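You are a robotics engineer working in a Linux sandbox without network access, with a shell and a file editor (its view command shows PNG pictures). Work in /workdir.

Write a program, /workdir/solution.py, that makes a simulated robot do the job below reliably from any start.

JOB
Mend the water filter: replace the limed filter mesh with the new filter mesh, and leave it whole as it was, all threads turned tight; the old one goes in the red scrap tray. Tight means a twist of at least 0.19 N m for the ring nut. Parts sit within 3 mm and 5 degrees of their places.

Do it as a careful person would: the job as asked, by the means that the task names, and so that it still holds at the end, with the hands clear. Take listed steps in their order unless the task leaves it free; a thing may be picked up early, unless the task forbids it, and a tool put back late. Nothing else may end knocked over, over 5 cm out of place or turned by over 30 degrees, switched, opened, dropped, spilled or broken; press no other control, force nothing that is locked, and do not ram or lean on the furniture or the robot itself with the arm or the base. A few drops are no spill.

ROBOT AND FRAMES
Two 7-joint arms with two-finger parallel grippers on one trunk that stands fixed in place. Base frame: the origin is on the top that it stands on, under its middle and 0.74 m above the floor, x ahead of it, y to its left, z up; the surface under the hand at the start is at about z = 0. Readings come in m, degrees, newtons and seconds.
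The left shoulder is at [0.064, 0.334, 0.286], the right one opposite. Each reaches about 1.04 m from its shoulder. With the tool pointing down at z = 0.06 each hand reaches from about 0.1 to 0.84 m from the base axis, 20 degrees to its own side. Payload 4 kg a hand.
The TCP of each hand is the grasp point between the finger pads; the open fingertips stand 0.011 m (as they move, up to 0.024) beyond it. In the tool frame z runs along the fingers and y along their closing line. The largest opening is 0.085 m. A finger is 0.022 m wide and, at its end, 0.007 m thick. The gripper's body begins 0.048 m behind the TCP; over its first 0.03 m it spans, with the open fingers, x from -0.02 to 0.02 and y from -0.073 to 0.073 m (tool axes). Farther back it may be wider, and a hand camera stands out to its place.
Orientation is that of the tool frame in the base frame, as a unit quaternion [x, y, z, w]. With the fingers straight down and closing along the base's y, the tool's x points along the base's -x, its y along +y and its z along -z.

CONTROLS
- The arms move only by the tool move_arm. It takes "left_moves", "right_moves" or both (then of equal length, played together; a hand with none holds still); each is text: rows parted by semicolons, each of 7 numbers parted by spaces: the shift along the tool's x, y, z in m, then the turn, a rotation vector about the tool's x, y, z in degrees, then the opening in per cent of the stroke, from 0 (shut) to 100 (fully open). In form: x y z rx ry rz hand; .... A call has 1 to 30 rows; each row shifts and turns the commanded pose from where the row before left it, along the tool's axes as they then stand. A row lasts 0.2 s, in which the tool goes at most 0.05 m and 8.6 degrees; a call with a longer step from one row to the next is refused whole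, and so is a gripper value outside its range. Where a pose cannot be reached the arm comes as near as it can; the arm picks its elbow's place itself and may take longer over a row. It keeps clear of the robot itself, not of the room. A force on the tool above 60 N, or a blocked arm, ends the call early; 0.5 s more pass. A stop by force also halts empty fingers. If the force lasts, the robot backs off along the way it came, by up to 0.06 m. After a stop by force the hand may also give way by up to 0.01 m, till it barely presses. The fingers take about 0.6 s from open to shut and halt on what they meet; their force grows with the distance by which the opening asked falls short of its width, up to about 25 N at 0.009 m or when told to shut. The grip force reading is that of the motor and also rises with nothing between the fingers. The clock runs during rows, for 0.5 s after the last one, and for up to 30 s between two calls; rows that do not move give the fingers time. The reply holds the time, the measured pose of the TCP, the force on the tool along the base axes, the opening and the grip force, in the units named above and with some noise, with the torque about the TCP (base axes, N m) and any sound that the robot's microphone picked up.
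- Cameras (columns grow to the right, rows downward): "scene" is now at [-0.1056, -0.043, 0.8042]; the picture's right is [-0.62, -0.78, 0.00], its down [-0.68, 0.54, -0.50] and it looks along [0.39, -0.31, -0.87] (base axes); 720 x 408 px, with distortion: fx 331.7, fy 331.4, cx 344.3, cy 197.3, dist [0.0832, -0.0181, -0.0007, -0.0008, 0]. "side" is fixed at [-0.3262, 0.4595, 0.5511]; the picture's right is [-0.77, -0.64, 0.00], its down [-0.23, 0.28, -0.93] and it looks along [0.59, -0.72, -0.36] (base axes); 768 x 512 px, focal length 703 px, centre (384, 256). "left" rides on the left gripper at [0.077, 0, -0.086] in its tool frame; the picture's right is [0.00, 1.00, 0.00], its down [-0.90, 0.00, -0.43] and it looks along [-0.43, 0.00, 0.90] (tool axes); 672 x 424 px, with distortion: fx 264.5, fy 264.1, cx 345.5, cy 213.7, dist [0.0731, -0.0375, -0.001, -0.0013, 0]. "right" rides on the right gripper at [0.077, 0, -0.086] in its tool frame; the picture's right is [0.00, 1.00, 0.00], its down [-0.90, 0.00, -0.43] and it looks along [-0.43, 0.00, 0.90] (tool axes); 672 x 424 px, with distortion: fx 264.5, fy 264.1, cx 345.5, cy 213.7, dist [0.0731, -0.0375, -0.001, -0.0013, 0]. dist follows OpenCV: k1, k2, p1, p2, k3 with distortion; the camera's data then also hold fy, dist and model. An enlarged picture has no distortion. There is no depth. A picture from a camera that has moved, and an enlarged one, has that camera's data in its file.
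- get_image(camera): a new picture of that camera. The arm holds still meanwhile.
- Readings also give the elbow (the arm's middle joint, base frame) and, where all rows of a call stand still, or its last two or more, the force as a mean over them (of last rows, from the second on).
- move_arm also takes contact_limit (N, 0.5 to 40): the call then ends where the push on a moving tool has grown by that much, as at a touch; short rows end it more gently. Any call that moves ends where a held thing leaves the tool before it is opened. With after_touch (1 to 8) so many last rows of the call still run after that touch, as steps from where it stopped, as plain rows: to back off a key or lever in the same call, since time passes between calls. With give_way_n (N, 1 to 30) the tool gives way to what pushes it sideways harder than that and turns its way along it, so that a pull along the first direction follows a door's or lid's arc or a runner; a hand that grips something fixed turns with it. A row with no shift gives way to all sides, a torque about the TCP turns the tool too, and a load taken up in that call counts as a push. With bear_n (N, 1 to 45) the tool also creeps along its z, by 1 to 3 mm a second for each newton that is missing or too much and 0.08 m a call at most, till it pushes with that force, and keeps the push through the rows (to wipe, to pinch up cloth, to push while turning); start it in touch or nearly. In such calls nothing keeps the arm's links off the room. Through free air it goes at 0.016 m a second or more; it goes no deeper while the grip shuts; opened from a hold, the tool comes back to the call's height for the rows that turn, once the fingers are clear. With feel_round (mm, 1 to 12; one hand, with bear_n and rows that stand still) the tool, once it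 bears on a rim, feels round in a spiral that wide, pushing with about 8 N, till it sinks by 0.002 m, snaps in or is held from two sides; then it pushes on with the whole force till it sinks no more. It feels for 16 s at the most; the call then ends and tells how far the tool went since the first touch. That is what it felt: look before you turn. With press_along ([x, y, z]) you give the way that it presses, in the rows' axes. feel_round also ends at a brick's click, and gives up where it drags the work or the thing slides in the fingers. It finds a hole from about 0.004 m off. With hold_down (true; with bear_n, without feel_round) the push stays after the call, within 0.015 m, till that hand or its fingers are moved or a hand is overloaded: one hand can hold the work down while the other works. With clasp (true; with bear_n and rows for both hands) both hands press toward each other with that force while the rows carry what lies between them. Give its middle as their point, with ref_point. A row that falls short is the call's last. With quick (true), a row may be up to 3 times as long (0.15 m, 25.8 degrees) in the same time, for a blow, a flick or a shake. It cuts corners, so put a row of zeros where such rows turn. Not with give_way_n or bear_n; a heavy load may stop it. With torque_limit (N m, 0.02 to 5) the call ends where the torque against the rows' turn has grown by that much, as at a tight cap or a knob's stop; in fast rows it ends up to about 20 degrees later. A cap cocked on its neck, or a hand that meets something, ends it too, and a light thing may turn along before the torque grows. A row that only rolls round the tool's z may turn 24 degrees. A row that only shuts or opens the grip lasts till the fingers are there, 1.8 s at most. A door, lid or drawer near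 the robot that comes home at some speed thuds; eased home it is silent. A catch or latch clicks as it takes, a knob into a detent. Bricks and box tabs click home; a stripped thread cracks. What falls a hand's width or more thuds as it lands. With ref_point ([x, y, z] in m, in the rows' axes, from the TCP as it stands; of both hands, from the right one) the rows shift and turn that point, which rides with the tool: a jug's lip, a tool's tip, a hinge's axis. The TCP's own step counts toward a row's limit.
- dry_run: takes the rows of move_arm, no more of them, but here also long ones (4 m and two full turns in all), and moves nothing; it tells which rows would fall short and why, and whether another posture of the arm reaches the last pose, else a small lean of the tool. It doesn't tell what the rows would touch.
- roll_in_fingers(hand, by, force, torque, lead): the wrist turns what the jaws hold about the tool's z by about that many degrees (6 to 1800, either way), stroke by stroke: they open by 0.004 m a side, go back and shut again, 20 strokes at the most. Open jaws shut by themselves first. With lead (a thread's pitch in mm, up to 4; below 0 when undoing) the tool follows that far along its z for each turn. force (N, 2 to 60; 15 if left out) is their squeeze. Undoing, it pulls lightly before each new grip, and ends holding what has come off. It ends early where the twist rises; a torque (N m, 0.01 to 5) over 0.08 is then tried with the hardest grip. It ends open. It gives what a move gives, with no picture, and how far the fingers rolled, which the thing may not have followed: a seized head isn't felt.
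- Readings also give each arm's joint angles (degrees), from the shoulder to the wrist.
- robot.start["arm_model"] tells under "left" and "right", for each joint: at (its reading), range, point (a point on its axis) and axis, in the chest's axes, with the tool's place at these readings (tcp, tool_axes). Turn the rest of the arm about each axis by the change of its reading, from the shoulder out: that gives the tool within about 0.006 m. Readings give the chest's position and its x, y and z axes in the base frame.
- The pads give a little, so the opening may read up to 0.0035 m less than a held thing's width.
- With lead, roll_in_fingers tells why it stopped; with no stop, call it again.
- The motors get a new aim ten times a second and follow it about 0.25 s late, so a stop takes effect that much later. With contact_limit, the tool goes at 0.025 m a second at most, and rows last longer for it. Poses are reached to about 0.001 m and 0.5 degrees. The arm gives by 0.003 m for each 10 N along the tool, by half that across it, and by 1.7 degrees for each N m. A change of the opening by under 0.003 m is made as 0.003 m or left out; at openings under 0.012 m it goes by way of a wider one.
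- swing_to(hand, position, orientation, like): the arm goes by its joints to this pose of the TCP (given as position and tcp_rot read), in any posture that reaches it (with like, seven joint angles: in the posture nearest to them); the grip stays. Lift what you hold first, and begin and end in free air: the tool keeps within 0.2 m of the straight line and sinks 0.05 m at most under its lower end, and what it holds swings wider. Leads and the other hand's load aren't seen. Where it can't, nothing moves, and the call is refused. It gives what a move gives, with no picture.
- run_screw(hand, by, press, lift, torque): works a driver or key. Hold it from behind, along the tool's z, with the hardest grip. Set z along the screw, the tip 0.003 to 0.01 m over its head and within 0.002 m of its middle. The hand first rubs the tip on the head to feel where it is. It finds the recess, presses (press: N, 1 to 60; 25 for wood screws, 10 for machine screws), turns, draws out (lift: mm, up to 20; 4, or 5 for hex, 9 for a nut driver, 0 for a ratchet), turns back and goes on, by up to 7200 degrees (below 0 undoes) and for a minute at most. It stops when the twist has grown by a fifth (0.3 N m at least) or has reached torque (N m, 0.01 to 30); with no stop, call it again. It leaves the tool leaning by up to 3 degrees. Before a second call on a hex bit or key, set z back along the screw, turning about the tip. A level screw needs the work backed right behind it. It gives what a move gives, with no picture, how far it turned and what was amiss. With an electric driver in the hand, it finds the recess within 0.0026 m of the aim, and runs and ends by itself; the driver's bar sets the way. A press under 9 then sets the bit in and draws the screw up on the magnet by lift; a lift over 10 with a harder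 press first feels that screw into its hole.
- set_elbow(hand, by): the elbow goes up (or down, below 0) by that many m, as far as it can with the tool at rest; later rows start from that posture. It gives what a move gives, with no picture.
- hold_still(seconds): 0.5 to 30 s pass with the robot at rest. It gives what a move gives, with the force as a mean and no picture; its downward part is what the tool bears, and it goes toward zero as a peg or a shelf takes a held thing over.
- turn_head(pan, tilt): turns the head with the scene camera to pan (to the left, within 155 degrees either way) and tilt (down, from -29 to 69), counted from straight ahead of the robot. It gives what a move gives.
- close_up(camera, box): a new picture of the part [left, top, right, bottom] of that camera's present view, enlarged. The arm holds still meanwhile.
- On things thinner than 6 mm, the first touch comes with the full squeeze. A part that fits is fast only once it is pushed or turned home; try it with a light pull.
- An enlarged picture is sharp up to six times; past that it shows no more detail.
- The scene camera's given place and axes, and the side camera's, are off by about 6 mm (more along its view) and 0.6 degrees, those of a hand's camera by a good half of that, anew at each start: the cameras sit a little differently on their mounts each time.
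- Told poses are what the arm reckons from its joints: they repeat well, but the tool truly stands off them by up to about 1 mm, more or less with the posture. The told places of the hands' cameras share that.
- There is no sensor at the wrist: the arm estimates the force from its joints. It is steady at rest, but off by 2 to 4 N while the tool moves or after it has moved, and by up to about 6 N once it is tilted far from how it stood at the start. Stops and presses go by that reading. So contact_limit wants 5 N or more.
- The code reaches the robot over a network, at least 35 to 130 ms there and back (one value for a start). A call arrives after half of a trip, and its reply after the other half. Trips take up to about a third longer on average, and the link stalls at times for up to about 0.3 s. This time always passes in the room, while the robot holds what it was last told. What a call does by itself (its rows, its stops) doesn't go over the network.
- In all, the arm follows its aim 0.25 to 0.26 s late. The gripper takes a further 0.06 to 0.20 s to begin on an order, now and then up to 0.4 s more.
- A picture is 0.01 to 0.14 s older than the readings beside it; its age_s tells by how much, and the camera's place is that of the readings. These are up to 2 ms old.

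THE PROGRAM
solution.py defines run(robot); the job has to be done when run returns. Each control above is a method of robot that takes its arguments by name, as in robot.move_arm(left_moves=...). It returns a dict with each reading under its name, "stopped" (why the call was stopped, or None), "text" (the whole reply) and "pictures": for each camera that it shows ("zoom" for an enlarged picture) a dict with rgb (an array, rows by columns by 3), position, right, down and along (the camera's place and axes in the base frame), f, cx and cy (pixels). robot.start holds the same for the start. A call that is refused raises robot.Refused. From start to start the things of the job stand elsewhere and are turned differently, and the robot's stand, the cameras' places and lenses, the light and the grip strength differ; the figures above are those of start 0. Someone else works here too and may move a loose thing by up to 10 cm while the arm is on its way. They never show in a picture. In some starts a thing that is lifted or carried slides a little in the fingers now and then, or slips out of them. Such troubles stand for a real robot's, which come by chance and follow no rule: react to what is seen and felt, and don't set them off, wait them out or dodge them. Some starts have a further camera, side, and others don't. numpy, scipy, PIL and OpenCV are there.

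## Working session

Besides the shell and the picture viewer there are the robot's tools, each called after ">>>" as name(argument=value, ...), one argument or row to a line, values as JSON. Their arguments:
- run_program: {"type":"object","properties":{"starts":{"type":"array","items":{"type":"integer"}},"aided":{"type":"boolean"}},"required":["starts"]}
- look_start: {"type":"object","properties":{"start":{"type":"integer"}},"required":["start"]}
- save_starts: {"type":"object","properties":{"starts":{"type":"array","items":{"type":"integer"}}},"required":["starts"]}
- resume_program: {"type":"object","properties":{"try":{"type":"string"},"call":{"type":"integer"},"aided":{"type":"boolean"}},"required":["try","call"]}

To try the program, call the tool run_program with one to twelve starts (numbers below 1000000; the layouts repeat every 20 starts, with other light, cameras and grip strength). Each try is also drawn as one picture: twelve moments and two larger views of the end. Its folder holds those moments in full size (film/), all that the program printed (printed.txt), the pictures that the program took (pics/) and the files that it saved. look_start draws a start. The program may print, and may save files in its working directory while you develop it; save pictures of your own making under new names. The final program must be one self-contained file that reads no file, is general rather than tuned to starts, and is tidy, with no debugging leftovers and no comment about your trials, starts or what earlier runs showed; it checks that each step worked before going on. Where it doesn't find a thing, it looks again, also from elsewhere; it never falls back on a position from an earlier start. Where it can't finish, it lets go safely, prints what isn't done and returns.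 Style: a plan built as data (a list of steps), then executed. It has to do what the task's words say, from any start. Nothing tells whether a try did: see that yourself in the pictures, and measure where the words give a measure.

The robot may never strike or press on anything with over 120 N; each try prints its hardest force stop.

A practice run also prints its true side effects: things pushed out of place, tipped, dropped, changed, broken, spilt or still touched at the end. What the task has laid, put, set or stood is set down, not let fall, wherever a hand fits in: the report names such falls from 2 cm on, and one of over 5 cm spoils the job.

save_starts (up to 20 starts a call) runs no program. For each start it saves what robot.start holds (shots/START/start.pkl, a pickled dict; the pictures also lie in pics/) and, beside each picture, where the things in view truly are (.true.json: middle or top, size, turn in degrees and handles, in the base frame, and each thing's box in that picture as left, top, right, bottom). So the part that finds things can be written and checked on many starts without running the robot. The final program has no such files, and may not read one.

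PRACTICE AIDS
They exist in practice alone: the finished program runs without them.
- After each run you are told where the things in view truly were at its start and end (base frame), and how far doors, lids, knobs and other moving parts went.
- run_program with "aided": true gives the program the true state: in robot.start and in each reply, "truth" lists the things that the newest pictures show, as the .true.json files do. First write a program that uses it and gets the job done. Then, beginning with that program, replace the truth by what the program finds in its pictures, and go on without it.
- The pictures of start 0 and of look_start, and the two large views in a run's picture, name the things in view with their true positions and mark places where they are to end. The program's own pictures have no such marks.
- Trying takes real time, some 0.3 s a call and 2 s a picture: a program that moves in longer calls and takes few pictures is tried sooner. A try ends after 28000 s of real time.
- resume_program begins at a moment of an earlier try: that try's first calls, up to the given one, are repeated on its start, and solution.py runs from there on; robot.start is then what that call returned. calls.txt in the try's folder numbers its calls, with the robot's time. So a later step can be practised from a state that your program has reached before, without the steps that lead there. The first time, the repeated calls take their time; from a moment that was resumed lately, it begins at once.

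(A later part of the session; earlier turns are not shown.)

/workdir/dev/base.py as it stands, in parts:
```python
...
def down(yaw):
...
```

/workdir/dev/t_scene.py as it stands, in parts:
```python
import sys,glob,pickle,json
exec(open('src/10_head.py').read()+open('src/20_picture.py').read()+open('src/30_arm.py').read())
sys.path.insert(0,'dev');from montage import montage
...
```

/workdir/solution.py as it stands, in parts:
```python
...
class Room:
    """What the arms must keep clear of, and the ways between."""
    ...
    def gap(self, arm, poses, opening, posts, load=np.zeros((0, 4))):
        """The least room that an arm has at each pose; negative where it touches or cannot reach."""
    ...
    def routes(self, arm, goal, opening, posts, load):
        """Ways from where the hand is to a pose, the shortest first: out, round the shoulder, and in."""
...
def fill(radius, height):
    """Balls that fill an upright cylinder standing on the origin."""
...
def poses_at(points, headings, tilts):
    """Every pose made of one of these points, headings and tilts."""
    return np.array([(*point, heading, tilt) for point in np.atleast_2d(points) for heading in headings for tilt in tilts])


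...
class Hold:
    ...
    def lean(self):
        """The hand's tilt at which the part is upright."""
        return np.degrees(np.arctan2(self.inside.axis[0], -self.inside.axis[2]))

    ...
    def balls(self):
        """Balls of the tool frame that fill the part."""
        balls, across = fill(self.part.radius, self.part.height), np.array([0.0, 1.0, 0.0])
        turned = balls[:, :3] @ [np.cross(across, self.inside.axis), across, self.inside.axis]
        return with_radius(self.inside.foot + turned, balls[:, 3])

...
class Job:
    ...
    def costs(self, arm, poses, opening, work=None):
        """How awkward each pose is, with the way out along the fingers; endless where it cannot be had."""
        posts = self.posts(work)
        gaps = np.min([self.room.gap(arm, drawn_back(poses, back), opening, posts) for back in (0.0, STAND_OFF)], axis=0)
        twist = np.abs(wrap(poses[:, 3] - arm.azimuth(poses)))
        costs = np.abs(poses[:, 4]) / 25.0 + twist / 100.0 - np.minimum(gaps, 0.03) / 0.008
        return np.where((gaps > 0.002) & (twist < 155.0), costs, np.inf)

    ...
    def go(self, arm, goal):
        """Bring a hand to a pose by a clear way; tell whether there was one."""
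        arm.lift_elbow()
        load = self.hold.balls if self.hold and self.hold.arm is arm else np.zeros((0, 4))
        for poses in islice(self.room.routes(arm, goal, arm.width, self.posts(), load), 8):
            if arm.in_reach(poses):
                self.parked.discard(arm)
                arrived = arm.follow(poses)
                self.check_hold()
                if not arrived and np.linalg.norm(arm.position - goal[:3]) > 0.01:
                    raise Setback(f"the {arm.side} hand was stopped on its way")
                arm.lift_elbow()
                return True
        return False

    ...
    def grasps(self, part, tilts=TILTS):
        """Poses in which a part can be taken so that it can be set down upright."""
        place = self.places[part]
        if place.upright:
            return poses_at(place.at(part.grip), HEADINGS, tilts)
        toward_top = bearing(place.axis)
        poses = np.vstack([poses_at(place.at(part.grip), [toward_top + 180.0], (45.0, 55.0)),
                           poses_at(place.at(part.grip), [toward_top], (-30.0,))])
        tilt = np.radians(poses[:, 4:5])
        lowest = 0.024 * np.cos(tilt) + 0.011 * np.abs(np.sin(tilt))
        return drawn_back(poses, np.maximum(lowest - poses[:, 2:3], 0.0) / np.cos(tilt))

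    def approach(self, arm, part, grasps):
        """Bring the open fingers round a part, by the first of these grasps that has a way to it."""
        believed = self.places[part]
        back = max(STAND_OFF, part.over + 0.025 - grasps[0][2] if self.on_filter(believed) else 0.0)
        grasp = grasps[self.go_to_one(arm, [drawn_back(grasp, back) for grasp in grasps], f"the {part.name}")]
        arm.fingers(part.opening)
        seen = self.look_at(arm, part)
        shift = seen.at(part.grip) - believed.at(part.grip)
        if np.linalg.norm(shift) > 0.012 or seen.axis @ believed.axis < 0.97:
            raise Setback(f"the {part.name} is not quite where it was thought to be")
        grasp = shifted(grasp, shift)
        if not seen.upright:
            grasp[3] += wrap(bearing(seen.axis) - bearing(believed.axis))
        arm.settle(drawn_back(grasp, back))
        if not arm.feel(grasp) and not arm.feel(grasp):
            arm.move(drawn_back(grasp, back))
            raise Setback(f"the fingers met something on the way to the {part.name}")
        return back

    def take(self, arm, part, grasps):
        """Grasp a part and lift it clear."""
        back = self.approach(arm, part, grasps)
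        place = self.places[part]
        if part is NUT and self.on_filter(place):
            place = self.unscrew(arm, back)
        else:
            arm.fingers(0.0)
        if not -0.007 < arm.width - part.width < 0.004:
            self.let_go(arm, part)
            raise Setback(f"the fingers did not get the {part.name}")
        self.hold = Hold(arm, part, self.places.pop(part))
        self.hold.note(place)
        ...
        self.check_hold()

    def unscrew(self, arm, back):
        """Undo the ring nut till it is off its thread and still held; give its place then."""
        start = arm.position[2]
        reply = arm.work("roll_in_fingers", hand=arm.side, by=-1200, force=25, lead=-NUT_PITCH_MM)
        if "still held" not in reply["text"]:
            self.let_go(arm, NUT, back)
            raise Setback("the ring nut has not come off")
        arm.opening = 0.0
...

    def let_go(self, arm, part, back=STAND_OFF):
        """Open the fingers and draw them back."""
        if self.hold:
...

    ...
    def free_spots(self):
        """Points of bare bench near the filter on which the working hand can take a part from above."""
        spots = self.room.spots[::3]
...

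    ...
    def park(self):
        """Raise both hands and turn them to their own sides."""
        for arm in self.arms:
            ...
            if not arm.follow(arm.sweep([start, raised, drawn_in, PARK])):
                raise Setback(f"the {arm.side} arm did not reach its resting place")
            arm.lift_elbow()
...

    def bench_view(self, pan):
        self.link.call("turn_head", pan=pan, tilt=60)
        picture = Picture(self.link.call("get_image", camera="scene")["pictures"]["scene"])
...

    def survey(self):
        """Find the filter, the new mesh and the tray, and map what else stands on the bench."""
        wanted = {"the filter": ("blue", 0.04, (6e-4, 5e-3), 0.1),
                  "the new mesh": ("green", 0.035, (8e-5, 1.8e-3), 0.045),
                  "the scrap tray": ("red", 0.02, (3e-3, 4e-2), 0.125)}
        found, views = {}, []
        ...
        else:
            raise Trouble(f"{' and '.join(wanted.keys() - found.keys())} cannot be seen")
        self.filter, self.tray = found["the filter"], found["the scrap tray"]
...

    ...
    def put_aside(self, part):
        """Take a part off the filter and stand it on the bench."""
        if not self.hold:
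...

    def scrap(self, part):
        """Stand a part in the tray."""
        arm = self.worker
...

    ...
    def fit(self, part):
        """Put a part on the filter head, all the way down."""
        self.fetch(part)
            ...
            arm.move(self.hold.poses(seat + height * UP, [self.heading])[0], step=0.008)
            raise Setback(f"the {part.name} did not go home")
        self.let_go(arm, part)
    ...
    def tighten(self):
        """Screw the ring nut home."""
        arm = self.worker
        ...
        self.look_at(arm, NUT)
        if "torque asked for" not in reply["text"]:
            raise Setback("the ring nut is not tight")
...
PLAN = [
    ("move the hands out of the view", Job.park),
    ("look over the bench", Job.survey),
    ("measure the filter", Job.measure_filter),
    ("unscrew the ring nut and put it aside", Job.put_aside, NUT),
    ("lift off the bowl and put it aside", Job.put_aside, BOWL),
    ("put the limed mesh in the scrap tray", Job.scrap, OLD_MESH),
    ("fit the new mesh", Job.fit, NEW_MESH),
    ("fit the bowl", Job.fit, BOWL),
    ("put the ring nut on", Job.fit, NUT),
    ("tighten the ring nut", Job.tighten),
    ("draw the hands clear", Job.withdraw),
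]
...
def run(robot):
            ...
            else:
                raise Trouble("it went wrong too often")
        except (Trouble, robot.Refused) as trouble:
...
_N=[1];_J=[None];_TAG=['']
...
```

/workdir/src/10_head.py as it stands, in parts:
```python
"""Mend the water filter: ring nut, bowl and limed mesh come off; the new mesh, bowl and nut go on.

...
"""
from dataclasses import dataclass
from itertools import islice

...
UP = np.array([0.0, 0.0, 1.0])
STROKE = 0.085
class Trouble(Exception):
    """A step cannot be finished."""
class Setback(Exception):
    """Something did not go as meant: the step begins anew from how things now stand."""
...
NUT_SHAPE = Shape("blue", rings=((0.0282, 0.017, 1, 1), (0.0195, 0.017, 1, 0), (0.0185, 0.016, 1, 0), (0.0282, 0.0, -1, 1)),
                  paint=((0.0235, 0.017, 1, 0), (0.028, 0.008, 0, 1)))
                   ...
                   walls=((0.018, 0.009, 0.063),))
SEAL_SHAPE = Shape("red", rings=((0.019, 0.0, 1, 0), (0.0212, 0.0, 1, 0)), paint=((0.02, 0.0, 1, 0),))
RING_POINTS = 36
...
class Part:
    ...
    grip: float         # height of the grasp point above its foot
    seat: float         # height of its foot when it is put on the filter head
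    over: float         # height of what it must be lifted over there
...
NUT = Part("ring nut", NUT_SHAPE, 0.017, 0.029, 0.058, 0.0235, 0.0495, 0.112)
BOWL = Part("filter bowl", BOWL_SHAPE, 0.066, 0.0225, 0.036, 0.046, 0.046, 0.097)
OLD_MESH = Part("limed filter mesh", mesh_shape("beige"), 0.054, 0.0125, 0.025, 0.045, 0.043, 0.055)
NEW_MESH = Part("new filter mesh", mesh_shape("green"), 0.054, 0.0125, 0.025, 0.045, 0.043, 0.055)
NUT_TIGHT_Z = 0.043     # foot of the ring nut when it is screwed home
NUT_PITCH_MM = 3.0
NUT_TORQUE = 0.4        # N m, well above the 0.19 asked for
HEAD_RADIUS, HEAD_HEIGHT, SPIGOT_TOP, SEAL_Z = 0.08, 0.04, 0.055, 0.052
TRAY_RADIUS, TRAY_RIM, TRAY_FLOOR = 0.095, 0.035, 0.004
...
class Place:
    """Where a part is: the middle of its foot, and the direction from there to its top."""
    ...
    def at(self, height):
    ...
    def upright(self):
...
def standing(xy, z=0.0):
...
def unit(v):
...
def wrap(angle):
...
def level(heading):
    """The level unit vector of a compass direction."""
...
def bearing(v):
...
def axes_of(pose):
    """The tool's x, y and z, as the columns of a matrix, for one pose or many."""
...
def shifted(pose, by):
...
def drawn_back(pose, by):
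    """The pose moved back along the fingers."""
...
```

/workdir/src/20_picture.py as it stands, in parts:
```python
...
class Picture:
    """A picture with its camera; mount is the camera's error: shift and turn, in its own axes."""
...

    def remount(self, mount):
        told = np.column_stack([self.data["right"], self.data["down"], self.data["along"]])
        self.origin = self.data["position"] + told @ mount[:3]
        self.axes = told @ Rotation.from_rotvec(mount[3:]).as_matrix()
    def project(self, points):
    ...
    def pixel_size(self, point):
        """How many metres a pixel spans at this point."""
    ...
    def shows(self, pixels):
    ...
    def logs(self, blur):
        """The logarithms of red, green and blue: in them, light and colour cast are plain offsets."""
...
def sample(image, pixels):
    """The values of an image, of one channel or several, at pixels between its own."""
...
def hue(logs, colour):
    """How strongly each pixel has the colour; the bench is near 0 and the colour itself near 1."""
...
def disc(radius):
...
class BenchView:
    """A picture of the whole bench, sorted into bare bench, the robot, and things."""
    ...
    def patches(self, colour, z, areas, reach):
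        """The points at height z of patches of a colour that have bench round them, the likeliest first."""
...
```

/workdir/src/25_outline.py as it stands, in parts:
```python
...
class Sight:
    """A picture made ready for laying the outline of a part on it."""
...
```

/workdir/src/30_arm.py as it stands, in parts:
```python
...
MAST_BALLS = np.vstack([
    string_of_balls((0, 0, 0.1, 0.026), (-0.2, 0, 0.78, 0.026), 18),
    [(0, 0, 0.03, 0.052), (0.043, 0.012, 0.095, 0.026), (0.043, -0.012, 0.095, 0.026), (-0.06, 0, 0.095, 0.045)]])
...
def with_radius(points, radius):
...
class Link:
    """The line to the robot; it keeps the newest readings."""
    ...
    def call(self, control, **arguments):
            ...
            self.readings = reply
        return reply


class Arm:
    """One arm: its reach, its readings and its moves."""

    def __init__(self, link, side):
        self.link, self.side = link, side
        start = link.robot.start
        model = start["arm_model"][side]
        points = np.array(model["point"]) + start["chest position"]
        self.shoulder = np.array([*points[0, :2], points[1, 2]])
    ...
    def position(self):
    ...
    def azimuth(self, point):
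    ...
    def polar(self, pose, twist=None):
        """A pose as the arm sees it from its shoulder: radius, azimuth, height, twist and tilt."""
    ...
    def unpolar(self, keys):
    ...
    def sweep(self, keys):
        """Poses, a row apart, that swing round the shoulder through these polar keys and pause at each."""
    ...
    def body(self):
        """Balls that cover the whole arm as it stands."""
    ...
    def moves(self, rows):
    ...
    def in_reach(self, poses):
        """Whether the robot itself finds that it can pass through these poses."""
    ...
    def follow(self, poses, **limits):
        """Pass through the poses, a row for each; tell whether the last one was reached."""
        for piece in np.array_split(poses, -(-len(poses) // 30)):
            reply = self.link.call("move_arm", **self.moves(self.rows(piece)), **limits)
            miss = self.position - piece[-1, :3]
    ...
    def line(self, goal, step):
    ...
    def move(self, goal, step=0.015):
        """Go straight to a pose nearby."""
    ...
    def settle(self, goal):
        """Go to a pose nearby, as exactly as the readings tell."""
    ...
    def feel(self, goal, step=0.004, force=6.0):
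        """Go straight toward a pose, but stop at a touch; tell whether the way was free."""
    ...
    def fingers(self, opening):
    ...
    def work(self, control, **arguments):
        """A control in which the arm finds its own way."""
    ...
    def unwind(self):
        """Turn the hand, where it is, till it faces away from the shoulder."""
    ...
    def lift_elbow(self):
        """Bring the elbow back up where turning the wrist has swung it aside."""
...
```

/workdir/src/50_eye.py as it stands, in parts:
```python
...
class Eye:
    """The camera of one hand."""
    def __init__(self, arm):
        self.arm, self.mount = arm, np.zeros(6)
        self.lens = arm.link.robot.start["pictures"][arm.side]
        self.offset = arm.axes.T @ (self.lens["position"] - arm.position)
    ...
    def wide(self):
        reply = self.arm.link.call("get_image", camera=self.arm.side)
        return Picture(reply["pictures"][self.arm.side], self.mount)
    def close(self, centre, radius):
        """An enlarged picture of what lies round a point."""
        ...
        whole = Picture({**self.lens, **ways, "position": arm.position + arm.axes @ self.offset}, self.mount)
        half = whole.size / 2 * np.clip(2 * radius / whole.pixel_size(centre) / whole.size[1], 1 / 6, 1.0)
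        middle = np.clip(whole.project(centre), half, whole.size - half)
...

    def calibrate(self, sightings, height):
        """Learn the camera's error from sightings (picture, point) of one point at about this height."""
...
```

```bash
cd /workdir && python3 - <<'E'
s=open('src/10_head.py').read()
s=s.replace('rings=((0.019, 0.0, 1, 0), (0.0212, 0.0, 1, 0))','rings=((0.0185, 0.0, 1, 0), (0.0215, 0.0, 1, 0))')
open('src/10_head.py','w').write(s)

s=open('src/25_outline.py').read()
s+='''
    def best(self, middles, axes, step, **freedom):
        """Fit from the likeliest of many places, which lie a step apart; give the best place and its match."""
        pixels = self.picture.project(middles)
        worth = self.picture.shows(pixels) & ((middles - self.picture.origin) @ self.picture.axes[:, 2] > 0.04)
        if worth.any():
            cell = np.median([self.picture.pixel_size(middle) for middle in middles[worth][::50]])
            signs = self.paint > 0.5 if self.paint is not None else np.linalg.norm(cv2.GaussianBlur(self.edges, (0, 0), 2), axis=-1) > 0.08
            worth &= sample(ndimage.distance_transform_edt(~signs), pixels) * cell < 0.025
        if not worth.any():
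            return None, 0.0
        feet, axes = middles[worth] - self.shape.middle * axes[worth], axes[worth]
        blur = float(np.clip(0.4 * step / cell, 1.2, 6.0))
        scores = np.concatenate([self.match(feet[k:k + 2000], axes[k:k + 2000], blur) for k in range(0, len(feet), 2000)])
        fits = []
        for _ in range(3):
            k = scores.argmax()
            fits.append(self.fit(Place(feet[k], axes[k]), 0.6 * step, **freedom))
            scores[np.linalg.norm(feet - feet[k], axis=-1) < 2 * step] = -1.0
        return max(fits, key=lambda fit: fit[1])

    def on_level(self, part, near, reach, lying=False):
        """Look for a part that stands or lies within reach of a point, on that point's level."""
        step = 0.004 if lying else 0.003
        offsets = np.arange(-reach, reach + step, step)
        points = near + np.array([(x, y, 0.0) for x in offsets for y in offsets if np.hypot(x, y) <= reach])
        if not lying:
            return self.best(points + self.shape.middle * UP, np.tile(UP, (len(points), 1)), step)
        axes = unit(level(np.arange(0.0, 360.0, 15.0)) - (part.radius - part.width / 2) / part.height * UP)
        middles = points + (part.radius + part.width / 2) / 2 * UP
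        return self.best(np.repeat(middles, len(axes), axis=0), np.tile(axes, (len(points), 1)), step, turns=(UP,))
'''
open('src/25_outline.py','w').write(s)
E
cat > src/60_job.py <<'E'


# ---------------------------------------------------------------------------- what is where

STAND_OFF = 0.07        # from this far back a hand looks at what it is about to take
PARK = np.array([0.36, 0.0, 0.36, 0.0, 0.0])
HEADINGS = np.arange(0.0, 360.0, 15.0)
TILTS = (0.0, 15.0, -15.0, 25.0, -25.0, 35.0, -35.0, 45.0, 55.0)
SURE = 0.36             # an outline that matches this well is the part


def poses_at(points, headings, tilts):
    """Every pose made of one of these points, headings and tilts."""
    return np.array([(*point, heading, tilt) for point in np.atleast_2d(points) for heading in headings for tilt in tilts])


@dataclass
class Hold:
    """A part in the fingers; its place there is given in the tool frame."""
    arm: Arm
    part: Part
    inside: Place = None

    @property
    def place(self):
        return Place(self.arm.position + self.arm.axes @ self.inside.foot, self.arm.axes @ self.inside.axis)

    @property
    def lean(self):
        """The hand's tilt at which the part is upright."""
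        return np.degrees(np.arctan2(self.inside.axis[0], -self.inside.axis[2]))

    @property
    def firm(self):
        return -0.007 < self.arm.width - self.part.width < 0.004

    @property
    def balls(self):
        """Balls of the tool frame that fill the part."""
        balls, across = fill(self.part.radius, self.part.height), np.array([0.0, 1.0, 0.0])
        turned = balls[:, :3] @ [np.cross(across, self.inside.axis), across, self.inside.axis]
        return with_radius(self.inside.foot + turned, balls[:, 3])

    def note(self, place):
        """Keep where the part is; between flat pads it is central, and square to their closing line."""
        flat = self.arm.axes * (1.0, 0.0, 1.0)
        self.inside = Place(flat.T @ (place.foot - self.arm.position), unit(flat.T @ place.axis))

    def poses(self, foot, headings):
        """The hand's poses that stand the part on a point."""
        poses = poses_at(foot, headings, [self.lean])
        return shifted(poses, -axes_of(poses) @ self.inside.foot)


class Bench:
    """Where the filter, the tray and the loose parts are."""

    def __init__(self, filter_xy, tray_points, new_mesh_xy):
        self.filter = filter_xy
        self.places = {NUT: standing(filter_xy, NUT_TIGHT_Z), BOWL: standing(filter_xy, BOWL.seat),
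                       OLD_MESH: standing(filter_xy, OLD_MESH.seat), NEW_MESH: standing(new_mesh_xy)}
        self.move_tray(tray_points)

    def move_filter(self, xy):
        for place in filter(self.on_filter, self.places.values()):
            place.foot[:2] += xy - self.filter
        self.filter = np.array(xy)

    def move_tray(self, points):
        self.tray_outline = cv2.convexHull(points[:, :2].astype(np.float32))
        self.tray = np.array(cv2.minAreaRect(self.tray_outline)[0])

    def on_filter(self, place):
        return place.upright and place.foot[2] > 0.03 and np.linalg.norm(place.foot[:2] - self.filter) < 0.012

    def seated(self, part):
        place = self.places.get(part)
        return place is not None and np.linalg.norm(place.foot - (*self.filter, part.seat)) < 0.003 and place.axis[2] > 0.995

    def in_tray(self, point):
        return cv2.pointPolygonTest(self.tray_outline, (float(point[0]), float(point[1])), False) > 0

    def floor(self, point):
        return TRAY_FLOOR if self.in_tray(point) else 0.0

    def posts(self, work=None):
        """The known things as posts (x, y, radius, height), but for those at a point where the hand has work."""
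        posts = [(*self.filter, HEAD_RADIUS, HEAD_HEIGHT), (*self.filter, 0.023, SPIGOT_TOP), (*self.tray, TRAY_RADIUS, TRAY_RIM)]
        for part, place in self.places.items():
            middle, sideways, upward = place.at(part.height / 2), np.linalg.norm(place.axis[:2]), abs(place.axis[2])
            posts.append((*middle[:2], part.radius + sideways * part.height / 3,
                          middle[2] + upward * part.height / 2 + sideways * part.radius))
        return [post for post in posts if work is None or np.linalg.norm(post[:2] - work[:2]) > min(post[2] + 0.008, 0.05)]


# ---------------------------------------------------------------------------- the job

class Job:
    """The steps of the work, and the looking and handling that they are made of."""

    def __init__(self, robot):
        self.link = Link(robot)
        self.arms = [Arm(self.link, side) for side in ("right", "left")]
        self.eyes = {arm: Eye(arm) for arm in self.arms}
        self.bench = self.room = self.worker = self.heading = self.hold = None
        self.parked = set()

    # choosing poses and going there

    def costs(self, arm, poses, opening, work):
        """How awkward each pose is, with the way out along the fingers; endless where it cannot be had."""
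        posts = self.bench.posts(work)
        gaps = np.min([self.room.gap(arm, drawn_back(poses, back), opening, posts) for back in (0.0, STAND_OFF)], axis=0)
        twist = np.abs(wrap(poses[:, 3] - arm.azimuth(poses)))
        costs = np.abs(poses[:, 4]) / 25.0 + twist / 100.0 - np.minimum(gaps, 0.03) / 0.008
        return np.where((gaps > 0.002) & (twist < 145.0), costs, np.inf)

    def ranked(self, arm, poses, opening, work):
        costs = self.costs(arm, poses, opening, work)
        return [poses[k] for k in np.argsort(costs) if np.isfinite(costs[k])]

    def filter_pose(self, z, twist=0.0):
        return np.array([*self.bench.filter, z, self.heading + twist, 0.0])

    def go(self, arm, goal):
        """Bring a hand to a pose by a clear way; tell whether there was one."""
        if abs(arm.twist()) > 150.0:
            arm.unwind()
        arm.lift_elbow()
        load = self.hold.balls if self.hold and self.hold.arm is arm else np.zeros((0, 4))
        for poses in islice(self.room.routes(arm, goal, arm.width, self.bench.posts(), load), 7):
            if arm.in_reach(poses):
                self.parked.discard(arm)
                arm.follow(poses)
                self.check_hold()
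                if np.linalg.norm(arm.position - goal[:3]) > 0.01:
                    raise Setback(f"the {arm.side} hand was stopped on its way")
                arm.lift_elbow()
                return True
        return False

    def go_to_one(self, arm, poses, offset=lambda pose: pose):
        """Go to the first of these poses, offset, to which there is a way; give that pose, or None."""
        self.withdraw(but=arm)
        return next((pose for pose in poses[:6] if self.go(arm, offset(pose))), None)

    def free_spots(self):
        """Points of bare bench near the filter on which the working hand can take a part from above."""
        spots, posts = self.room.spots[::3], self.bench.posts()
        apart = np.min([np.linalg.norm(spots[:, :2] - post[:2], axis=-1) - post[2] for post in posts], axis=0)
        distance = np.linalg.norm(spots[:, :2] - self.bench.filter, axis=-1)
        near = [k for k in np.argsort(distance) if apart[k] > 0.05][:400]
        poses = poses_at(spots[near] + 0.025 * UP, HEADINGS[::4], [0.0])
        gaps = self.room.gap(self.worker, poses, STROKE, posts).reshape(len(near), -1)
        costs = (distance[near] / 0.1 - np.clip(gaps, 0.0, 0.07).mean(axis=1) / 0.015
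                 - np.minimum(apart[near], 0.08) / 0.02 - np.minimum(spots[near, 0], 0.2) / 0.08)
        return spots[near][[k for k in np.argsort(costs) if gaps[k].max() > 0.008][:60:4]]

    # looking

    def bench_view(self, pan):
        self.link.call("turn_head", pan=pan, tilt=60)
        picture = Picture(self.link.call("get_image", camera="scene")["pictures"]["scene"])
        return BenchView(picture, np.vstack([MAST_BALLS] + [arm.body() for arm in self.arms]))

    def see_seal(self, picture):
        """Take the filter's axis from its red seal, if that shows."""
        seal, match = Sight(picture, SEAL_SHAPE).fit(standing(self.bench.filter, SEAL_Z), 0.0015, shifts=np.eye(3)[:2])
        if match > SURE and np.linalg.norm(seal.foot[:2] - self.bench.filter) < 0.006:
            self.bench.move_filter(seal.foot[:2])

    def see_on_filter(self, sight, part, z):
        """The part's place if it sits on the filter at about this height."""
        start = standing(self.bench.filter, z)
        place, match = sight.fit(start, 0.0015)
        return place if match > SURE and np.linalg.norm((place.foot - start.foot) * (1, 1, 0.5)) < 0.004 else None

    def see_on_bench(self, sight, part, near, reach):
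        """The part's place if it stands or lies on the bench or in the tray, within reach of a point."""
        fits = [sight.on_level(part, near * (1, 1, 0), reach)]
        if fits[0][1] < 1.5 * SURE and part is not NUT:
            fits.append(sight.on_level(part, near * (1, 1, 0), reach, lying=True))
        place, match = max(fits, key=lambda fit: fit[1])
        if match < SURE:
            return None
        # Its depth is better known from what it rests on than from its size in the picture.
        middle = place.at(part.height / 2)
        z = self.bench.floor(middle) + (part.height / 2 if place.upright else (part.radius + part.width / 2) / 2)
        ray = middle - sight.picture.origin
        slide = ray * (z - middle[2]) / ray[2]
        return Place(place.foot + slide, place.axis) if np.linalg.norm(slide) < 0.1 * np.linalg.norm(ray) else None

    def look_at(self, arm, part):
        """Measure a part that should be before the hand; if it is not there, search for it and begin anew."""
        bench, believed = self.bench, self.bench.places[part]
        picture = self.eyes[arm].close(believed.at(part.height / 2), 0.06)
        sight = Sight(picture, part.shape)
        if bench.on_filter(believed):
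            if part is not NUT:
                self.see_seal(picture)
            place = self.see_on_filter(sight, part, believed.foot[2])
        else:
            place = self.see_on_bench(sight, part, believed.at(part.height / 2), 0.035)
        if place is None:
            self.search(arm, part)
            raise Setback(f"the {part.name} was not where it should be")
        bench.places[part] = place
        return place

    def search(self, arm, part):
        """Look for a part, round where it was last known and then farther off."""
        near = self.bench.places[part].at(part.height / 2) * (1, 1, 0)
        for picture, centre, reach in self.views(arm, near):
            sight = Sight(picture, part.shape)
            place = self.see_on_filter(sight, part, part.seat) or self.see_on_bench(sight, part, centre, reach)
            if place:
                self.bench.places[part] = place
                return
        raise Trouble(f"the {part.name} cannot be found")

    def views(self, arm, near):
        """Pictures of the bench from more and more places, each with the middle and reach of what it shows."""
        poses = self.ranked(arm, drawn_back(poses_at(near, HEADINGS, TILTS), 0.19), arm.width, None)
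        for _ in range(2):
            pose = self.go_to_one(arm, poses)
            if pose is not None:
                yield self.eyes[arm].close(near, 0.13), near, 0.15
                poses = [other for other in poses if abs(wrap(other[3] - pose[3])) > 100.0]
        self.withdraw()
        view = self.bench_view(0).picture
        tiles = [near + (x, y, 0.0) for x in (0.0, 0.22, -0.22) for y in (0.0, 0.22, -0.22, 0.44, -0.44)]
        for centre in sorted(tiles, key=lambda centre: np.linalg.norm(centre - near)):
            if view.shows(view.project(centre)):
                yield self.link.enlarged("scene", view, centre, 0.16), centre, 0.16

    def look_in_hand(self):
        """Measure how the held part sits in the fingers, where it may have slid or turned; give the picture."""
        hold = self.hold
        believed, (x, y, z) = hold.place, hold.arm.axes.T
        middle = believed.at(hold.part.shape.middle)
        picture = self.eyes[hold.arm].close(middle, 0.06)
        sight, freedom = Sight(picture, hold.part.shape), {"shifts": (x, z), "turns": (y,)}
        place, match = sight.fit(believed, 0.001, **freedom)
        slides = np.mgrid[-0.012:0.0121:0.002, -0.01:0.0201:0.002, -0.8:0.81:0.1].reshape(3, -1, 1)
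        axes = Rotation.from_rotvec(slides[2] * y).apply(believed.axis)
        other, better = sight.best(middle + slides[0] * x + slides[1] * z, axes, 0.002, **freedom)
        if max(match, better) > SURE:
            hold.note(other if better > match + 0.05 else place)
        return picture

    def look_at_tray(self, arm):
        """Find the tray's outline in the hand's picture; tell whether it shows."""
        picture = self.eyes[arm].wide()
        red = cv2.morphologyEx((hue(picture.logs(1.0), "red") > 0.6).astype(np.uint8), cv2.MORPH_OPEN, disc(4))
        points = picture.on_level(np.argwhere(red)[::5, ::-1].astype(float), TRAY_RIM / 2) if red.any() else np.zeros((0, 3))
        points = points[(np.linalg.norm(points[:, :2] - self.bench.tray, axis=-1) < 0.22)
                        & (np.linalg.norm(points[:, :2] - self.bench.filter, axis=-1) > 0.06)]
        if len(points) < 200:
            return False
        self.bench.move_tray(points[np.linalg.norm(points - np.median(points, axis=0), axis=-1) < 0.16])
        return True

    # handling

    def check_hold(self):
        """If the part has left the fingers, search for it and begin anew."""
        hold = self.hold
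        if hold and not hold.firm:
            self.hold, self.bench.places[hold.part] = None, standing(hold.place.foot)
            hold.arm.fingers(hold.part.opening)
            hold.arm.move(shifted(hold.arm.pose, 0.04 * UP))
            self.search(hold.arm, hold.part)
            raise Setback(f"the {hold.part.name} slipped out of the fingers")

    def grasps(self, part, tilts):
        """Poses in which a part can be taken so that it can be set down upright."""
        place = self.bench.places[part]
        if place.upright:
            return poses_at(place.at(part.grip), HEADINGS, tilts)
        toward_top = bearing(place.axis)
        poses = np.vstack([poses_at(place.at(part.grip), [toward_top + 180.0], (45.0, 55.0)),
                           poses_at(place.at(part.grip), [toward_top], (-30.0,))])
        tilt = np.radians(poses[:, 4:5])
        lowest = self.bench.floor(place.foot) + 0.024 * np.cos(tilt) + 0.011 * np.abs(np.sin(tilt))
        return drawn_back(poses, np.maximum(lowest - poses[:, 2:3], 0.0) / np.cos(tilt))

    def approach(self, arm, part, grasps):
        """Bring the open fingers round a part, by the first grasp that has a way to it; tell whether one had."""
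        believed = self.bench.places[part]
        grip, axis = believed.at(part.grip), believed.axis
        grasp = self.go_to_one(arm, grasps, lambda pose: drawn_back(pose, STAND_OFF))
        if grasp is None:
            return False
        arm.fingers(part.opening)
        seen = self.look_at(arm, part)
        if np.linalg.norm(seen.at(part.grip) - grip) > 0.01 or seen.axis @ axis < 0.97:
            raise Setback(f"the {part.name} is not quite where it was thought to be")
        grasp = shifted(grasp, seen.at(part.grip) - grip)
        if not seen.upright:
            grasp[3] += wrap(bearing(seen.axis) - bearing(axis))
        if self.bench.on_filter(seen) and part in (NUT, BOWL):
            grasp[:2] = (grasp[:2] + self.bench.filter) / 2
        arm.settle(drawn_back(grasp, STAND_OFF))
        if not arm.feel(grasp) and not arm.feel(grasp):
            arm.move(drawn_back(grasp, STAND_OFF))
            raise Setback(f"the fingers met something on the way to the {part.name}")
        return True

    def take(self, arm, part, grasps):
        """Grasp a part and lift it clear; tell whether the hand could get to it."""
        if not self.approach(arm, part, grasps):
            return False
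        place, hold = self.bench.places[part], Hold(arm, part)
        on_filter = self.bench.on_filter(place)
        if part is NUT and on_filter:
            place = self.unscrew(arm)
        else:
            arm.fingers(0.0)
        if not hold.firm:
            self.let_go(arm, part)
            raise Setback(f"the fingers did not get the {part.name}")
        hold.note(place)
        self.hold = hold
        del self.bench.places[part]
        clear = part.over + 0.02 if on_filter else 0.05
        arm.move(shifted(arm.pose, max(clear - place.foot[2], 0.02) * UP), step=0.008)
        self.check_hold()
        self.look_in_hand()
        return True

    def unscrew(self, arm):
        """Undo the ring nut till it is off its thread and still held; give its place then."""
        foot = self.bench.places[NUT].foot
        for _ in range(4):
            start = arm.position[2]
            reply = arm.work("roll_in_fingers", hand=arm.side, by=-600, force=25, lead=-NUT_PITCH_MM)
            if "still held" in reply["text"]:
                arm.opening = 0.0
                return standing(self.bench.filter, arm.position[2] - NUT.grip)
            foot[2] = min(foot[2] + arm.position[2] - start, NUT.seat)
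            arm.fingers(NUT.opening)
            arm.unwind()
            arm.settle(self.filter_pose(foot[2] + NUT.grip))
        self.let_go(arm, NUT)
        raise Setback("the ring nut has not come off")

    def let_go(self, arm, part):
        """Open the fingers and draw them back."""
        if self.hold:
            self.hold, self.bench.places[part] = None, self.hold.place
        arm.fingers(part.opening)
        arm.move(drawn_back(arm.pose, STAND_OFF))

    def lower(self, foot, heading, height):
        """Bring the held part upright to a height over a point and down till it touches; give what is left to go."""
        hold = self.hold
        hold.arm.settle(hold.poses(foot + height * UP, [heading])[0])
        self.check_hold()
        for _ in range(2):
            hold.arm.feel(hold.poses(foot - 0.008 * UP, [heading])[0])
            self.check_hold()
            if hold.place.foot[2] - foot[2] < 0.002:
                break
        return hold.place.foot[2] - foot[2]

    def hover(self, feet, height):
        """Bring the held part to a height over the first of these points that has a way; give point and heading."""
        hold = self.hold
        poses = [pose for foot in feet for pose in self.ranked(hold.arm, hold.poses(foot, HEADINGS), hold.part.opening, foot)[:2]]
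        pose = self.go_to_one(hold.arm, poses, lambda pose: shifted(pose, height * UP))
        if pose is None:
            raise Trouble(f"the {hold.arm.side} hand finds no way to set the {hold.part.name} down")
        return pose[:3] + axes_of(pose) @ hold.inside.foot, pose[3]

    def set_down(self, foot, heading, height):
        """Stand the held part on the point under it, and see that it stands."""
        arm, part = self.hold.arm, self.hold.part
        self.look_in_hand()
        if self.lower(foot, heading, height) > 0.008:
            arm.move(shifted(arm.pose, height * UP))
            raise Setback(f"something is under the {part.name}")
        self.let_go(arm, part)
        self.look_at(arm, part)

    def set_aside(self):
        self.set_down(*self.hover(self.free_spots(), 0.03), 0.03)

    def fetch(self, part, foot, headings, tilts):
        """Get a part into the working hand so that it can be stood on a point, by way of a free spot if need be."""
        worker = self.worker
        costs = {tilt: self.costs(worker, poses_at(foot + part.grip * UP, headings, [tilt]), part.opening, foot).min() for tilt in tilts}
        ways = [(worker, [tilt]) for tilt in sorted(costs, key=costs.get) if np.isfinite(costs[tilt])]
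        ways += [(arm, TILTS) for arm in sorted(self.arms, key=lambda arm: arm is not worker)]
        for _ in range(5):
            hold = self.hold
            if hold and hold.arm is worker and abs(hold.lean) < max(tilts) + 7.0:
                if self.ranked(worker, hold.poses(foot, headings), part.opening, foot):
                    return
            if hold:
                self.set_aside()
            middle = self.bench.places[part].at(part.height / 2)
            if not any(self.take(arm, part, self.ranked(arm, self.grasps(part, some), part.opening, middle)) for arm, some in ways):
                break
        raise Trouble(f"no hand can bring the {part.name} to its place")

    # the steps

    def park(self):
        """Raise both hands and turn them to their own sides."""
        for arm in self.arms:
            start = arm.polar(arm.pose, arm.twist())
            raised = np.array([start[0] - 0.02, start[1], PARK[2], start[3], 0.0])
            drawn_in = np.array([PARK[0] + 0.02, start[1], PARK[2], 0.6 * start[3], 0.0])
            if not arm.follow(arm.sweep([start, raised, drawn_in, PARK])):
                raise Setback(f"the {arm.side} arm did not reach its resting place")
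            arm.lift_elbow()
            self.parked.add(arm)

    def survey(self):
        """Find the filter, the new mesh and the tray, and map what else stands on the bench."""
        wanted = {"the filter": ("blue", 0.04, (6e-4, 5e-3), 0.1),
                  "the new mesh": ("green", 0.035, (8e-5, 1.8e-3), 0.045),
                  "the scrap tray": ("red", 0.02, (3e-3, 4e-2), 0.125)}
        found, views = {}, []
        for pan in (0, -45, 45):
            views.append(self.bench_view(pan))
            for name in wanted.keys() - found.keys():
                for points in views[-1].patches(*wanted[name])[:1]:
                    found[name] = points
            if len(found) == len(wanted):
                break
        else:
            raise Trouble(f"{' and '.join(wanted.keys() - found.keys())} cannot be seen")
        self.bench = Bench(found["the filter"].mean(axis=0)[:2], found["the scrap tray"], found["the new mesh"].mean(axis=0))
        self.room = Room(self.arms, views[0], self.bench.posts())

    def measure_filter(self):
        """Choose the working hand, and find the filter's axis and that camera's error from several views."""
        bench = self.bench

        def awkwardness(arm):
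            at_filter = self.costs(arm, poses_at((*bench.filter, 0.066), HEADINGS, [0.0]), STROKE, bench.filter)
            at_tray = self.costs(arm, poses_at((*bench.tray, 0.05), HEADINGS, TILTS), OLD_MESH.opening, bench.tray)
            return np.median(at_filter) + at_tray.min() + abs(np.linalg.norm(bench.filter - arm.shoulder[:2]) - 0.45) / 0.2

        arm = self.worker = min(self.arms, key=awkwardness)
        self.heading = arm.azimuth(np.append(bench.filter, 0.0))
        sightings = []
        for z, twist in ((0.22, 0.0), (0.14, 90.0), (0.2, 45.0), (0.14, -90.0), (0.14, 0.0)):
            if self.go(arm, self.filter_pose(z, twist)):
                near, reach = bench.places[NUT].foot, 0.012 if sightings else 0.05
                picture = self.eyes[arm].close(near, 0.045 + reach)
                place, match = Sight(picture, NUT_SHAPE).on_level(NUT, near, reach)
                if match > 0.8 * SURE:
                    sightings.append((picture, place.at(NUT.height)))
                    bench.move_filter(picture.on_level(picture.project(place.at(NUT.height)), NUT_TIGHT_Z + NUT.height)[:2])
        if len(sightings) < 3:
            raise Setback("the ring nut was not seen from enough sides")
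        point, misfit = self.eyes[arm].calibrate(sightings, NUT_TIGHT_Z + NUT.height)
        bench.move_filter(point[:2])
        if misfit > 2.5:
            raise Setback("the views of the ring nut do not agree")

    def put_aside(self, part):
        """Take a part off the filter and stand it on the bench."""
        if not self.hold and self.bench.on_filter(self.bench.places[part]):
            if not self.take(self.worker, part, [self.filter_pose(self.bench.places[part].foot[2] + part.grip)]):
                raise Trouble("the hand finds no way to the filter")
        if self.hold:
            self.set_aside()

    def scrap(self, part):
        """Stand a part in the tray."""
        bench = self.bench
        if self.hold or not bench.in_tray(bench.places[part].at(part.height / 2)):
            self.fetch(part, np.append(bench.tray, TRAY_FLOOR), HEADINGS, TILTS)
            foot, heading = self.hover([np.append(bench.tray, TRAY_FLOOR)], 0.09)
            if not self.look_at_tray(self.worker):
                raise Trouble("the scrap tray cannot be found")
            if np.linalg.norm(bench.tray - foot[:2]) > 0.02:
                raise Setback("the scrap tray is not quite where it was thought to be")
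            self.set_down((foot + np.append(bench.tray, TRAY_FLOOR)) / 2, heading, TRAY_RIM + 0.015)
            self.look_at_tray(self.worker)
        if not bench.in_tray(bench.places[part].at(part.height / 2)):
            raise Setback(f"the {part.name} is not in the tray")

    def fit(self, part):
        """Put a part on the filter head, all the way down."""
        arm, bench, height = self.worker, self.bench, part.over + 0.012 - part.seat
        if bench.seated(part):
            return
        self.fetch(part, np.append(bench.filter, part.seat), [self.heading], TILTS[:3])
        if self.go_to_one(arm, self.hold.poses(np.append(bench.filter, part.seat + height + 0.008), [self.heading])) is None:
            raise Trouble("the hand finds no way to the filter")
        picture = self.look_in_hand()
        if part is NEW_MESH:
            self.see_seal(picture)
        if abs(self.hold.lean) > 25.0:
            raise Setback(f"the {part.name} has turned in the fingers")
        if self.lower(np.append(bench.filter, part.seat), self.heading, height) > 0.002:
            arm.work("move_arm", **arm.moves([[0.0] * 6] * 15), bear_n=5, feel_round=4, press_along=list(-arm.axes[2]))
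            self.check_hold()
        if self.hold.place.foot[2] - part.seat > 0.002:
            self.look_in_hand()
        if self.hold.place.foot[2] - part.seat > 0.002:
            arm.move(shifted(arm.pose, (part.seat + height - self.hold.place.foot[2]) * UP), step=0.008)
            self.check_hold()
            raise Setback(f"the {part.name} did not go home")
        self.let_go(arm, part)
        self.look_at(arm, part)
        if not bench.seated(part):
            raise Setback(f"the {part.name} does not sit right")

    def tighten(self):
        """Screw the ring nut home."""
        arm, places = self.worker, self.bench.places
        if self.hold or not self.bench.on_filter(places[NUT]):
            self.fit(NUT)
        if not self.approach(arm, NUT, [self.filter_pose(places[NUT].foot[2] + NUT.grip)]):
            raise Trouble("the hand finds no way to the filter")
        start = arm.position[2]
        for _ in range(3):
            reply = arm.work("roll_in_fingers", hand=arm.side, by=600, force=25, lead=NUT_PITCH_MM, torque=NUT_TORQUE)
            if reply["stopped"]:
                break
        places[NUT].foot[2] = max(places[NUT].foot[2] + arm.position[2] - start, NUT_TIGHT_Z)
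        self.let_go(arm, NUT)
        arm.unwind()
        home = self.look_at(arm, NUT).foot[2] < NUT_TIGHT_Z + 0.0025
        tight = "torque asked for" in reply["text"]
        if tight and not home:
            self.take(arm, NUT, [self.filter_pose(places[NUT].foot[2] + NUT.grip)])
            raise Setback("the ring nut jammed on its thread")
        if not tight:
            raise Setback("the ring nut is not tight yet")

    def withdraw(self, but=None):
        """Bring the arms to their resting places."""
        for arm in self.arms:
            if arm is not but and arm not in self.parked:
                if not self.go(arm, arm.unpolar(PARK)):
                    raise Trouble(f"the {arm.side} arm finds no way back")
                self.parked.add(arm)

    def give_up(self):
        """Set down what is held, on a free spot or else where it is, and draw the hands clear."""
        with suppress(Setback, Trouble, self.link.robot.Refused):
            if self.hold:
                self.set_aside()
        with suppress(Setback, Trouble, self.link.robot.Refused):
            if self.hold:
                self.lower(self.hold.place.foot * (1, 1, 0), self.hold.arm.pose[3], self.hold.place.foot[2])
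                self.let_go(self.hold.arm, self.hold.part)
            if self.room:
                self.withdraw()


PLAN = [
    ("move the hands out of the view", Job.park),
    ("look over the bench", Job.survey),
    ("measure the filter", Job.measure_filter),
    ("unscrew the ring nut and put it aside", Job.put_aside, NUT),
    ("lift off the bowl and put it aside", Job.put_aside, BOWL),
    ("put the limed mesh in the scrap tray", Job.scrap, OLD_MESH),
    ("fit the new mesh", Job.fit, NEW_MESH),
    ("fit the bowl", Job.fit, BOWL),
    ("put the ring nut on", Job.fit, NUT),
    ("tighten the ring nut", Job.tighten),
    ("draw the hands clear", Job.withdraw),
]
ATTEMPTS = 12


def carry_out(job, text, step, *parts):
    for _ in range(ATTEMPTS):
        try:
            return step(job, *parts)
        except Setback as setback:
            print(f"To {text}: {setback}; going on from there.")
    raise Trouble("it went wrong too often")


def run(robot):
    job = Job(robot)
    for number, entry in enumerate(PLAN):
        try:
            carry_out(job, *entry)
        except (Trouble, robot.Refused) as trouble:
            job.give_up()
            print(f"Stopped: {trouble}. Not done: {'; '.join(rest[0] for rest in PLAN[number:])}.")
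            return
    print("The filter is mended.")
E
python3 - <<'E'
s=open('/workdir/src/10_head.py').read()
s=s.replace('from dataclasses import dataclass\n','from contextlib import suppress\nfrom dataclasses import dataclass\n')
open('/workdir/src/10_head.py','w').write(s)
s=open('/workdir/src/30_arm.py').read()
s=s.replace('''        return reply


class Arm:''','''        return reply

    def enlarged(self, camera, whole, centre, radius):
        """A new picture of what lies round a point, given the camera's whole view."""
        half = whole.size / 2 * np.clip(2 * radius / whole.pixel_size(centre) / whole.size[1], 1 / 6, 1.0)
        middle = np.clip(whole.project(centre), half, whole.size - half)
        box = [int(edge) for edge in np.concatenate([middle - half, middle + half])]
        return Picture(self.call("close_up", camera=camera, box=box)["pictures"]["zoom"], whole.mount)


class Arm:''')
open('/workdir/src/30_arm.py','w').write(s)
s=open('/workdir/src/20_picture.py').read()
s=s.replace('''    def remount(self, mount):
''','''    def remount(self, mount):
        self.mount = mount
''')
open('/workdir/src/20_picture.py','w').write(s)
s=open('/workdir/src/50_eye.py').read()
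i=s.index('        half = whole.size');j=s.index('    def calibrate')
s=s[:i]+'        return arm.link.enlarged(arm.side, whole, centre, radius)\n\n'+s[j:]
open('/workdir/src/50_eye.py','w').write(s)
E
cat > dev/log.py <<'E'


# ---- dev: logging against the truth (the truth is not used for control)
import pickle as _pk, time as _time
np.set_printoptions(precision=1,suppress=True,linewidth=200)
_LOG=[];_T={};_N=[1];_J=[None];_TAG=[''];_OUT=[];_M=[0]
def _say(*a): _OUT.append('%4d %5.0f '%(_N[0],_J[0].link.readings['t'])+' '.join(str(x) for x in a))
_print=print
def print(*a): _say('##',*a);_print(*a)
_call=Link.call
def _c(self,control,**a):
    r=_call(self,control,**a)
    for t in r.get('truth') or []:
        o=_T.get(t['name']);h=_J[0].hold
        if o and 'centre' in t and t['name'] in('scrap tray','leaflet','filter head') and np.linalg.norm(np.subtract(o['centre'],t['centre']))>.0025: _say('MOVED',t['name'],o['centre'],t['centre'])
        _T[t['name']]=t
    if r.get('stopped') and 'changed by as much' not in r['stopped']: _say('stop',control,r['stopped'][:170])
    elif r.get('stopped'): _say('touch z',r[[k for k in a if k.endswith('_moves')][0][:-5]+'position'][2])
    if control=='dry_run' and 'fall short' in r['text']: _say('dry',r['text'][:200].replace('\n',' '))
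    ex=[l for l in r['text'].split('\n') if l.startswith(('fingers rolled','the left tool','the right tool','sound','heard')) or 'microphone' in l]
    if ex: _say(ex,[round(x.twist()) for x in _J[0].arms] if control.startswith('roll') else '')
    if control in('get_image','close_up'):
        j=_J[0]
        _LOG.append(dict(n=_N[0],pic=list(r['pictures'].values())[0],truth=r.get('truth'),tag=_TAG[0],cam=a['camera'],mount={x.side:e.mount.copy() for x,e in j.eyes.items()}))
    _N[0]+=1
    return r
Link.call=_c
_init=Job.__init__
def _i(self,robot): _J[0]=self;_init(self,robot)
Job.__init__=_i
def _err(part,place):
    t=_T.get(part.name)
    return '' if not t else 'err %s tilt %.0f/%s'%((place.at(part.height/2)-t['centre'])*1e3,np.degrees(np.arccos(min(1,place.axis[2]))),t['tilt'])
_fit=Sight.fit
def _f(self,*a,**k):
    r=_fit(self,*a,**k);_M.append(round(r[1],2));return r
Sight.fit=_f
def _wrap(name,after):
    f=getattr(Job,name)
    def g(self,*a,**k):
        _TAG[0]=name+' '+' '.join(x.name for x in a if isinstance(x,Part))+(self.hold.part.name if self.hold and name=='look_in_hand' else '');del _M[:]
        pre=(self.hold and self.hold.inside, self.bench and {p:q.foot.copy() for p,q in self.bench.places.items()}, self.bench and self.bench.filter.copy(),_time.process_time())
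        r=f(self,*a,**k);after(self,r,pre,*a);return r
    setattr(Job,name,g)
_wrap('look_at',lambda s,r,pre,arm,p:_say('look',arm.side[0],p.name,(r.foot*1e3).round(),'shift',(r.foot-pre[1][p])*1e3,_err(p,r),_M[:],'cpu %.0f'%(_time.process_time()-pre[3])))
_wrap('search',lambda s,r,pre,arm,p:_say('SEARCH',p.name,(s.bench.places[p].foot*1e3).round(),_err(p,s.bench.places[p]),_T.get(p.name),_M[:],'cpu %.0f'%(_time.process_time()-pre[3])))
_wrap('look_in_hand',lambda s,r,pre:_say('hand',s.hold.part.name,s.hold.inside.foot*1e3,'slid',(s.hold.inside.foot-pre[0].foot)*1e3,'lean %.1f'%s.hold.lean,_err(s.hold.part,s.hold.place),_M[:]))
_wrap('look_at_tray',lambda s,r,pre,arm:_say('tray',r,s.bench.tray*1e3,np.array(cv2.minAreaRect(s.bench.tray_outline)[1])*1e3,_T.get('scrap tray',{}).get('centre')))
_seal=Job.see_seal
def _s(self,p):
    o=self.bench.filter.copy();_seal(self,p);_say('  seal',(self.bench.filter-o)*1e3,_M[-1:])
Job.see_seal=_s
_cal=Eye.calibrate
def _k(self,sg,h):
    r=_cal(self,sg,h);_say('calib',self.arm.side,len(sg),self.mount[:3]*1e3,np.degrees(self.mount[3:]),r[0]*1e3,'misfit %.2f'%r[1],_M[:],_T.get('ring nut',{}).get('centre'));return r
Eye.calibrate=_k
_co=carry_out
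def carry_out(job,text,*a): _say('==',text);del _M[:];return _co(job,text,*a)
_run=run
def run(robot):
    try: _run(robot)
    finally:
        _say('cpu',_time.process_time());open('log.txt','w').write('\n'.join(_OUT)+'\n');_pk.dump(_LOG,open('log.pkl','wb'))
E
cat src/*.py dev/log.py > solution.py && python3 -c "import solution" && python3 -m pyflakes solution.py 2>/dev/null | head
```

```text
(no output)
```

>>> run_program(
  starts=[1,10],
  aided=true,
)

```text
start 1: the program ran to its end; ended at 427 s after 173 calls; force stops 0; side effects: none; picture: runs/014_start1/film.png
truly, at the start (base frame, m): new filter mesh middle [0.243, 0.177, 0.027], turned -146.0 degrees; filter bowl middle [0.215, -0.1, 0.079], turned -90.0 degrees; ring nut middle [0.215, -0.1, 0.052], turned -90.0 degrees; limed filter mesh middle [0.215, -0.1, 0.07], turned -90.0 degrees; red scrap tray top [0.23, -0.29, 0.004], turned -90.0 degrees; leaflet middle [0.576, 0.14, 0.133], turned -108.0 degrees; filter head middle [0.215, -0.1, 0.032], turned -90.0 degrees; scrap tray middle [0.23, -0.29, 0.018], turned -90.0 degrees
truly, at the end (base frame, m): new filter mesh middle [0.215, -0.1, 0.07], turned -170.0 degrees; filter bowl middle [0.215, -0.1, 0.079], turned -43.0 degrees; ring nut middle [0.215, -0.1, 0.052], turned 150.0 degrees; limed filter mesh middle [0.231, -0.286, 0.031], turned -90.0 degrees; red scrap tray top [0.23, -0.29, 0.004], turned -90.0 degrees; leaflet middle [0.576, 0.14, 0.133], turned -108.0 degrees; scrap tray middle [0.23, -0.29, 0.018], turned -90.0 degrees
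The filter is mended.

start 10: the program ran to its end; ended at 530 s after 235 calls; force stops 0; side effects: none; picture: runs/014_start10/film.png
truly, at the start (base frame, m): new filter mesh middle [0.881, 0.177, 0.027], turned -64.0 degrees; filter bowl middle [0.35, 0.085, 0.079], turned 180.0 degrees; ring nut middle [0.35, 0.085, 0.052], turned 180.0 degrees; limed filter mesh middle [0.35, 0.085, 0.07], turned 180.0 degrees; red scrap tray top [0.16, 0.07, 0.004], turned -180.0 degrees; filter head middle [0.35, 0.085, 0.032], turned 180.0 degrees; leaflet middle [0.595, -0.253, 0.133], turned -164.0 degrees; scrap tray middle [0.16, 0.07, 0.018], turned -180.0 degrees
truly, at the end (base frame, m): new filter mesh middle [0.35, 0.085, 0.07], turned 5.0 degrees; filter bowl middle [0.35, 0.085, 0.079], turned -180.0 degrees; ring nut middle [0.35, 0.085, 0.052], turned 62.0 degrees; limed filter mesh middle [0.158, 0.067, 0.031], turned -165.0 degrees; red scrap tray top [0.16, 0.07, 0.004], turned -180.0 degrees; leaflet middle [0.595, -0.253, 0.133], turned -164.0 degrees; filter head middle [0.35, 0.085, 0.032], turned -180.0 degrees
To fit the new mesh: the new filter mesh is not quite where it was thought to be; going on from there.
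To fit the new mesh: the new filter mesh did not go home; going on from there.
To fit the new mesh: the new filter mesh did not go home; going on from there.
The filter is mended.
```

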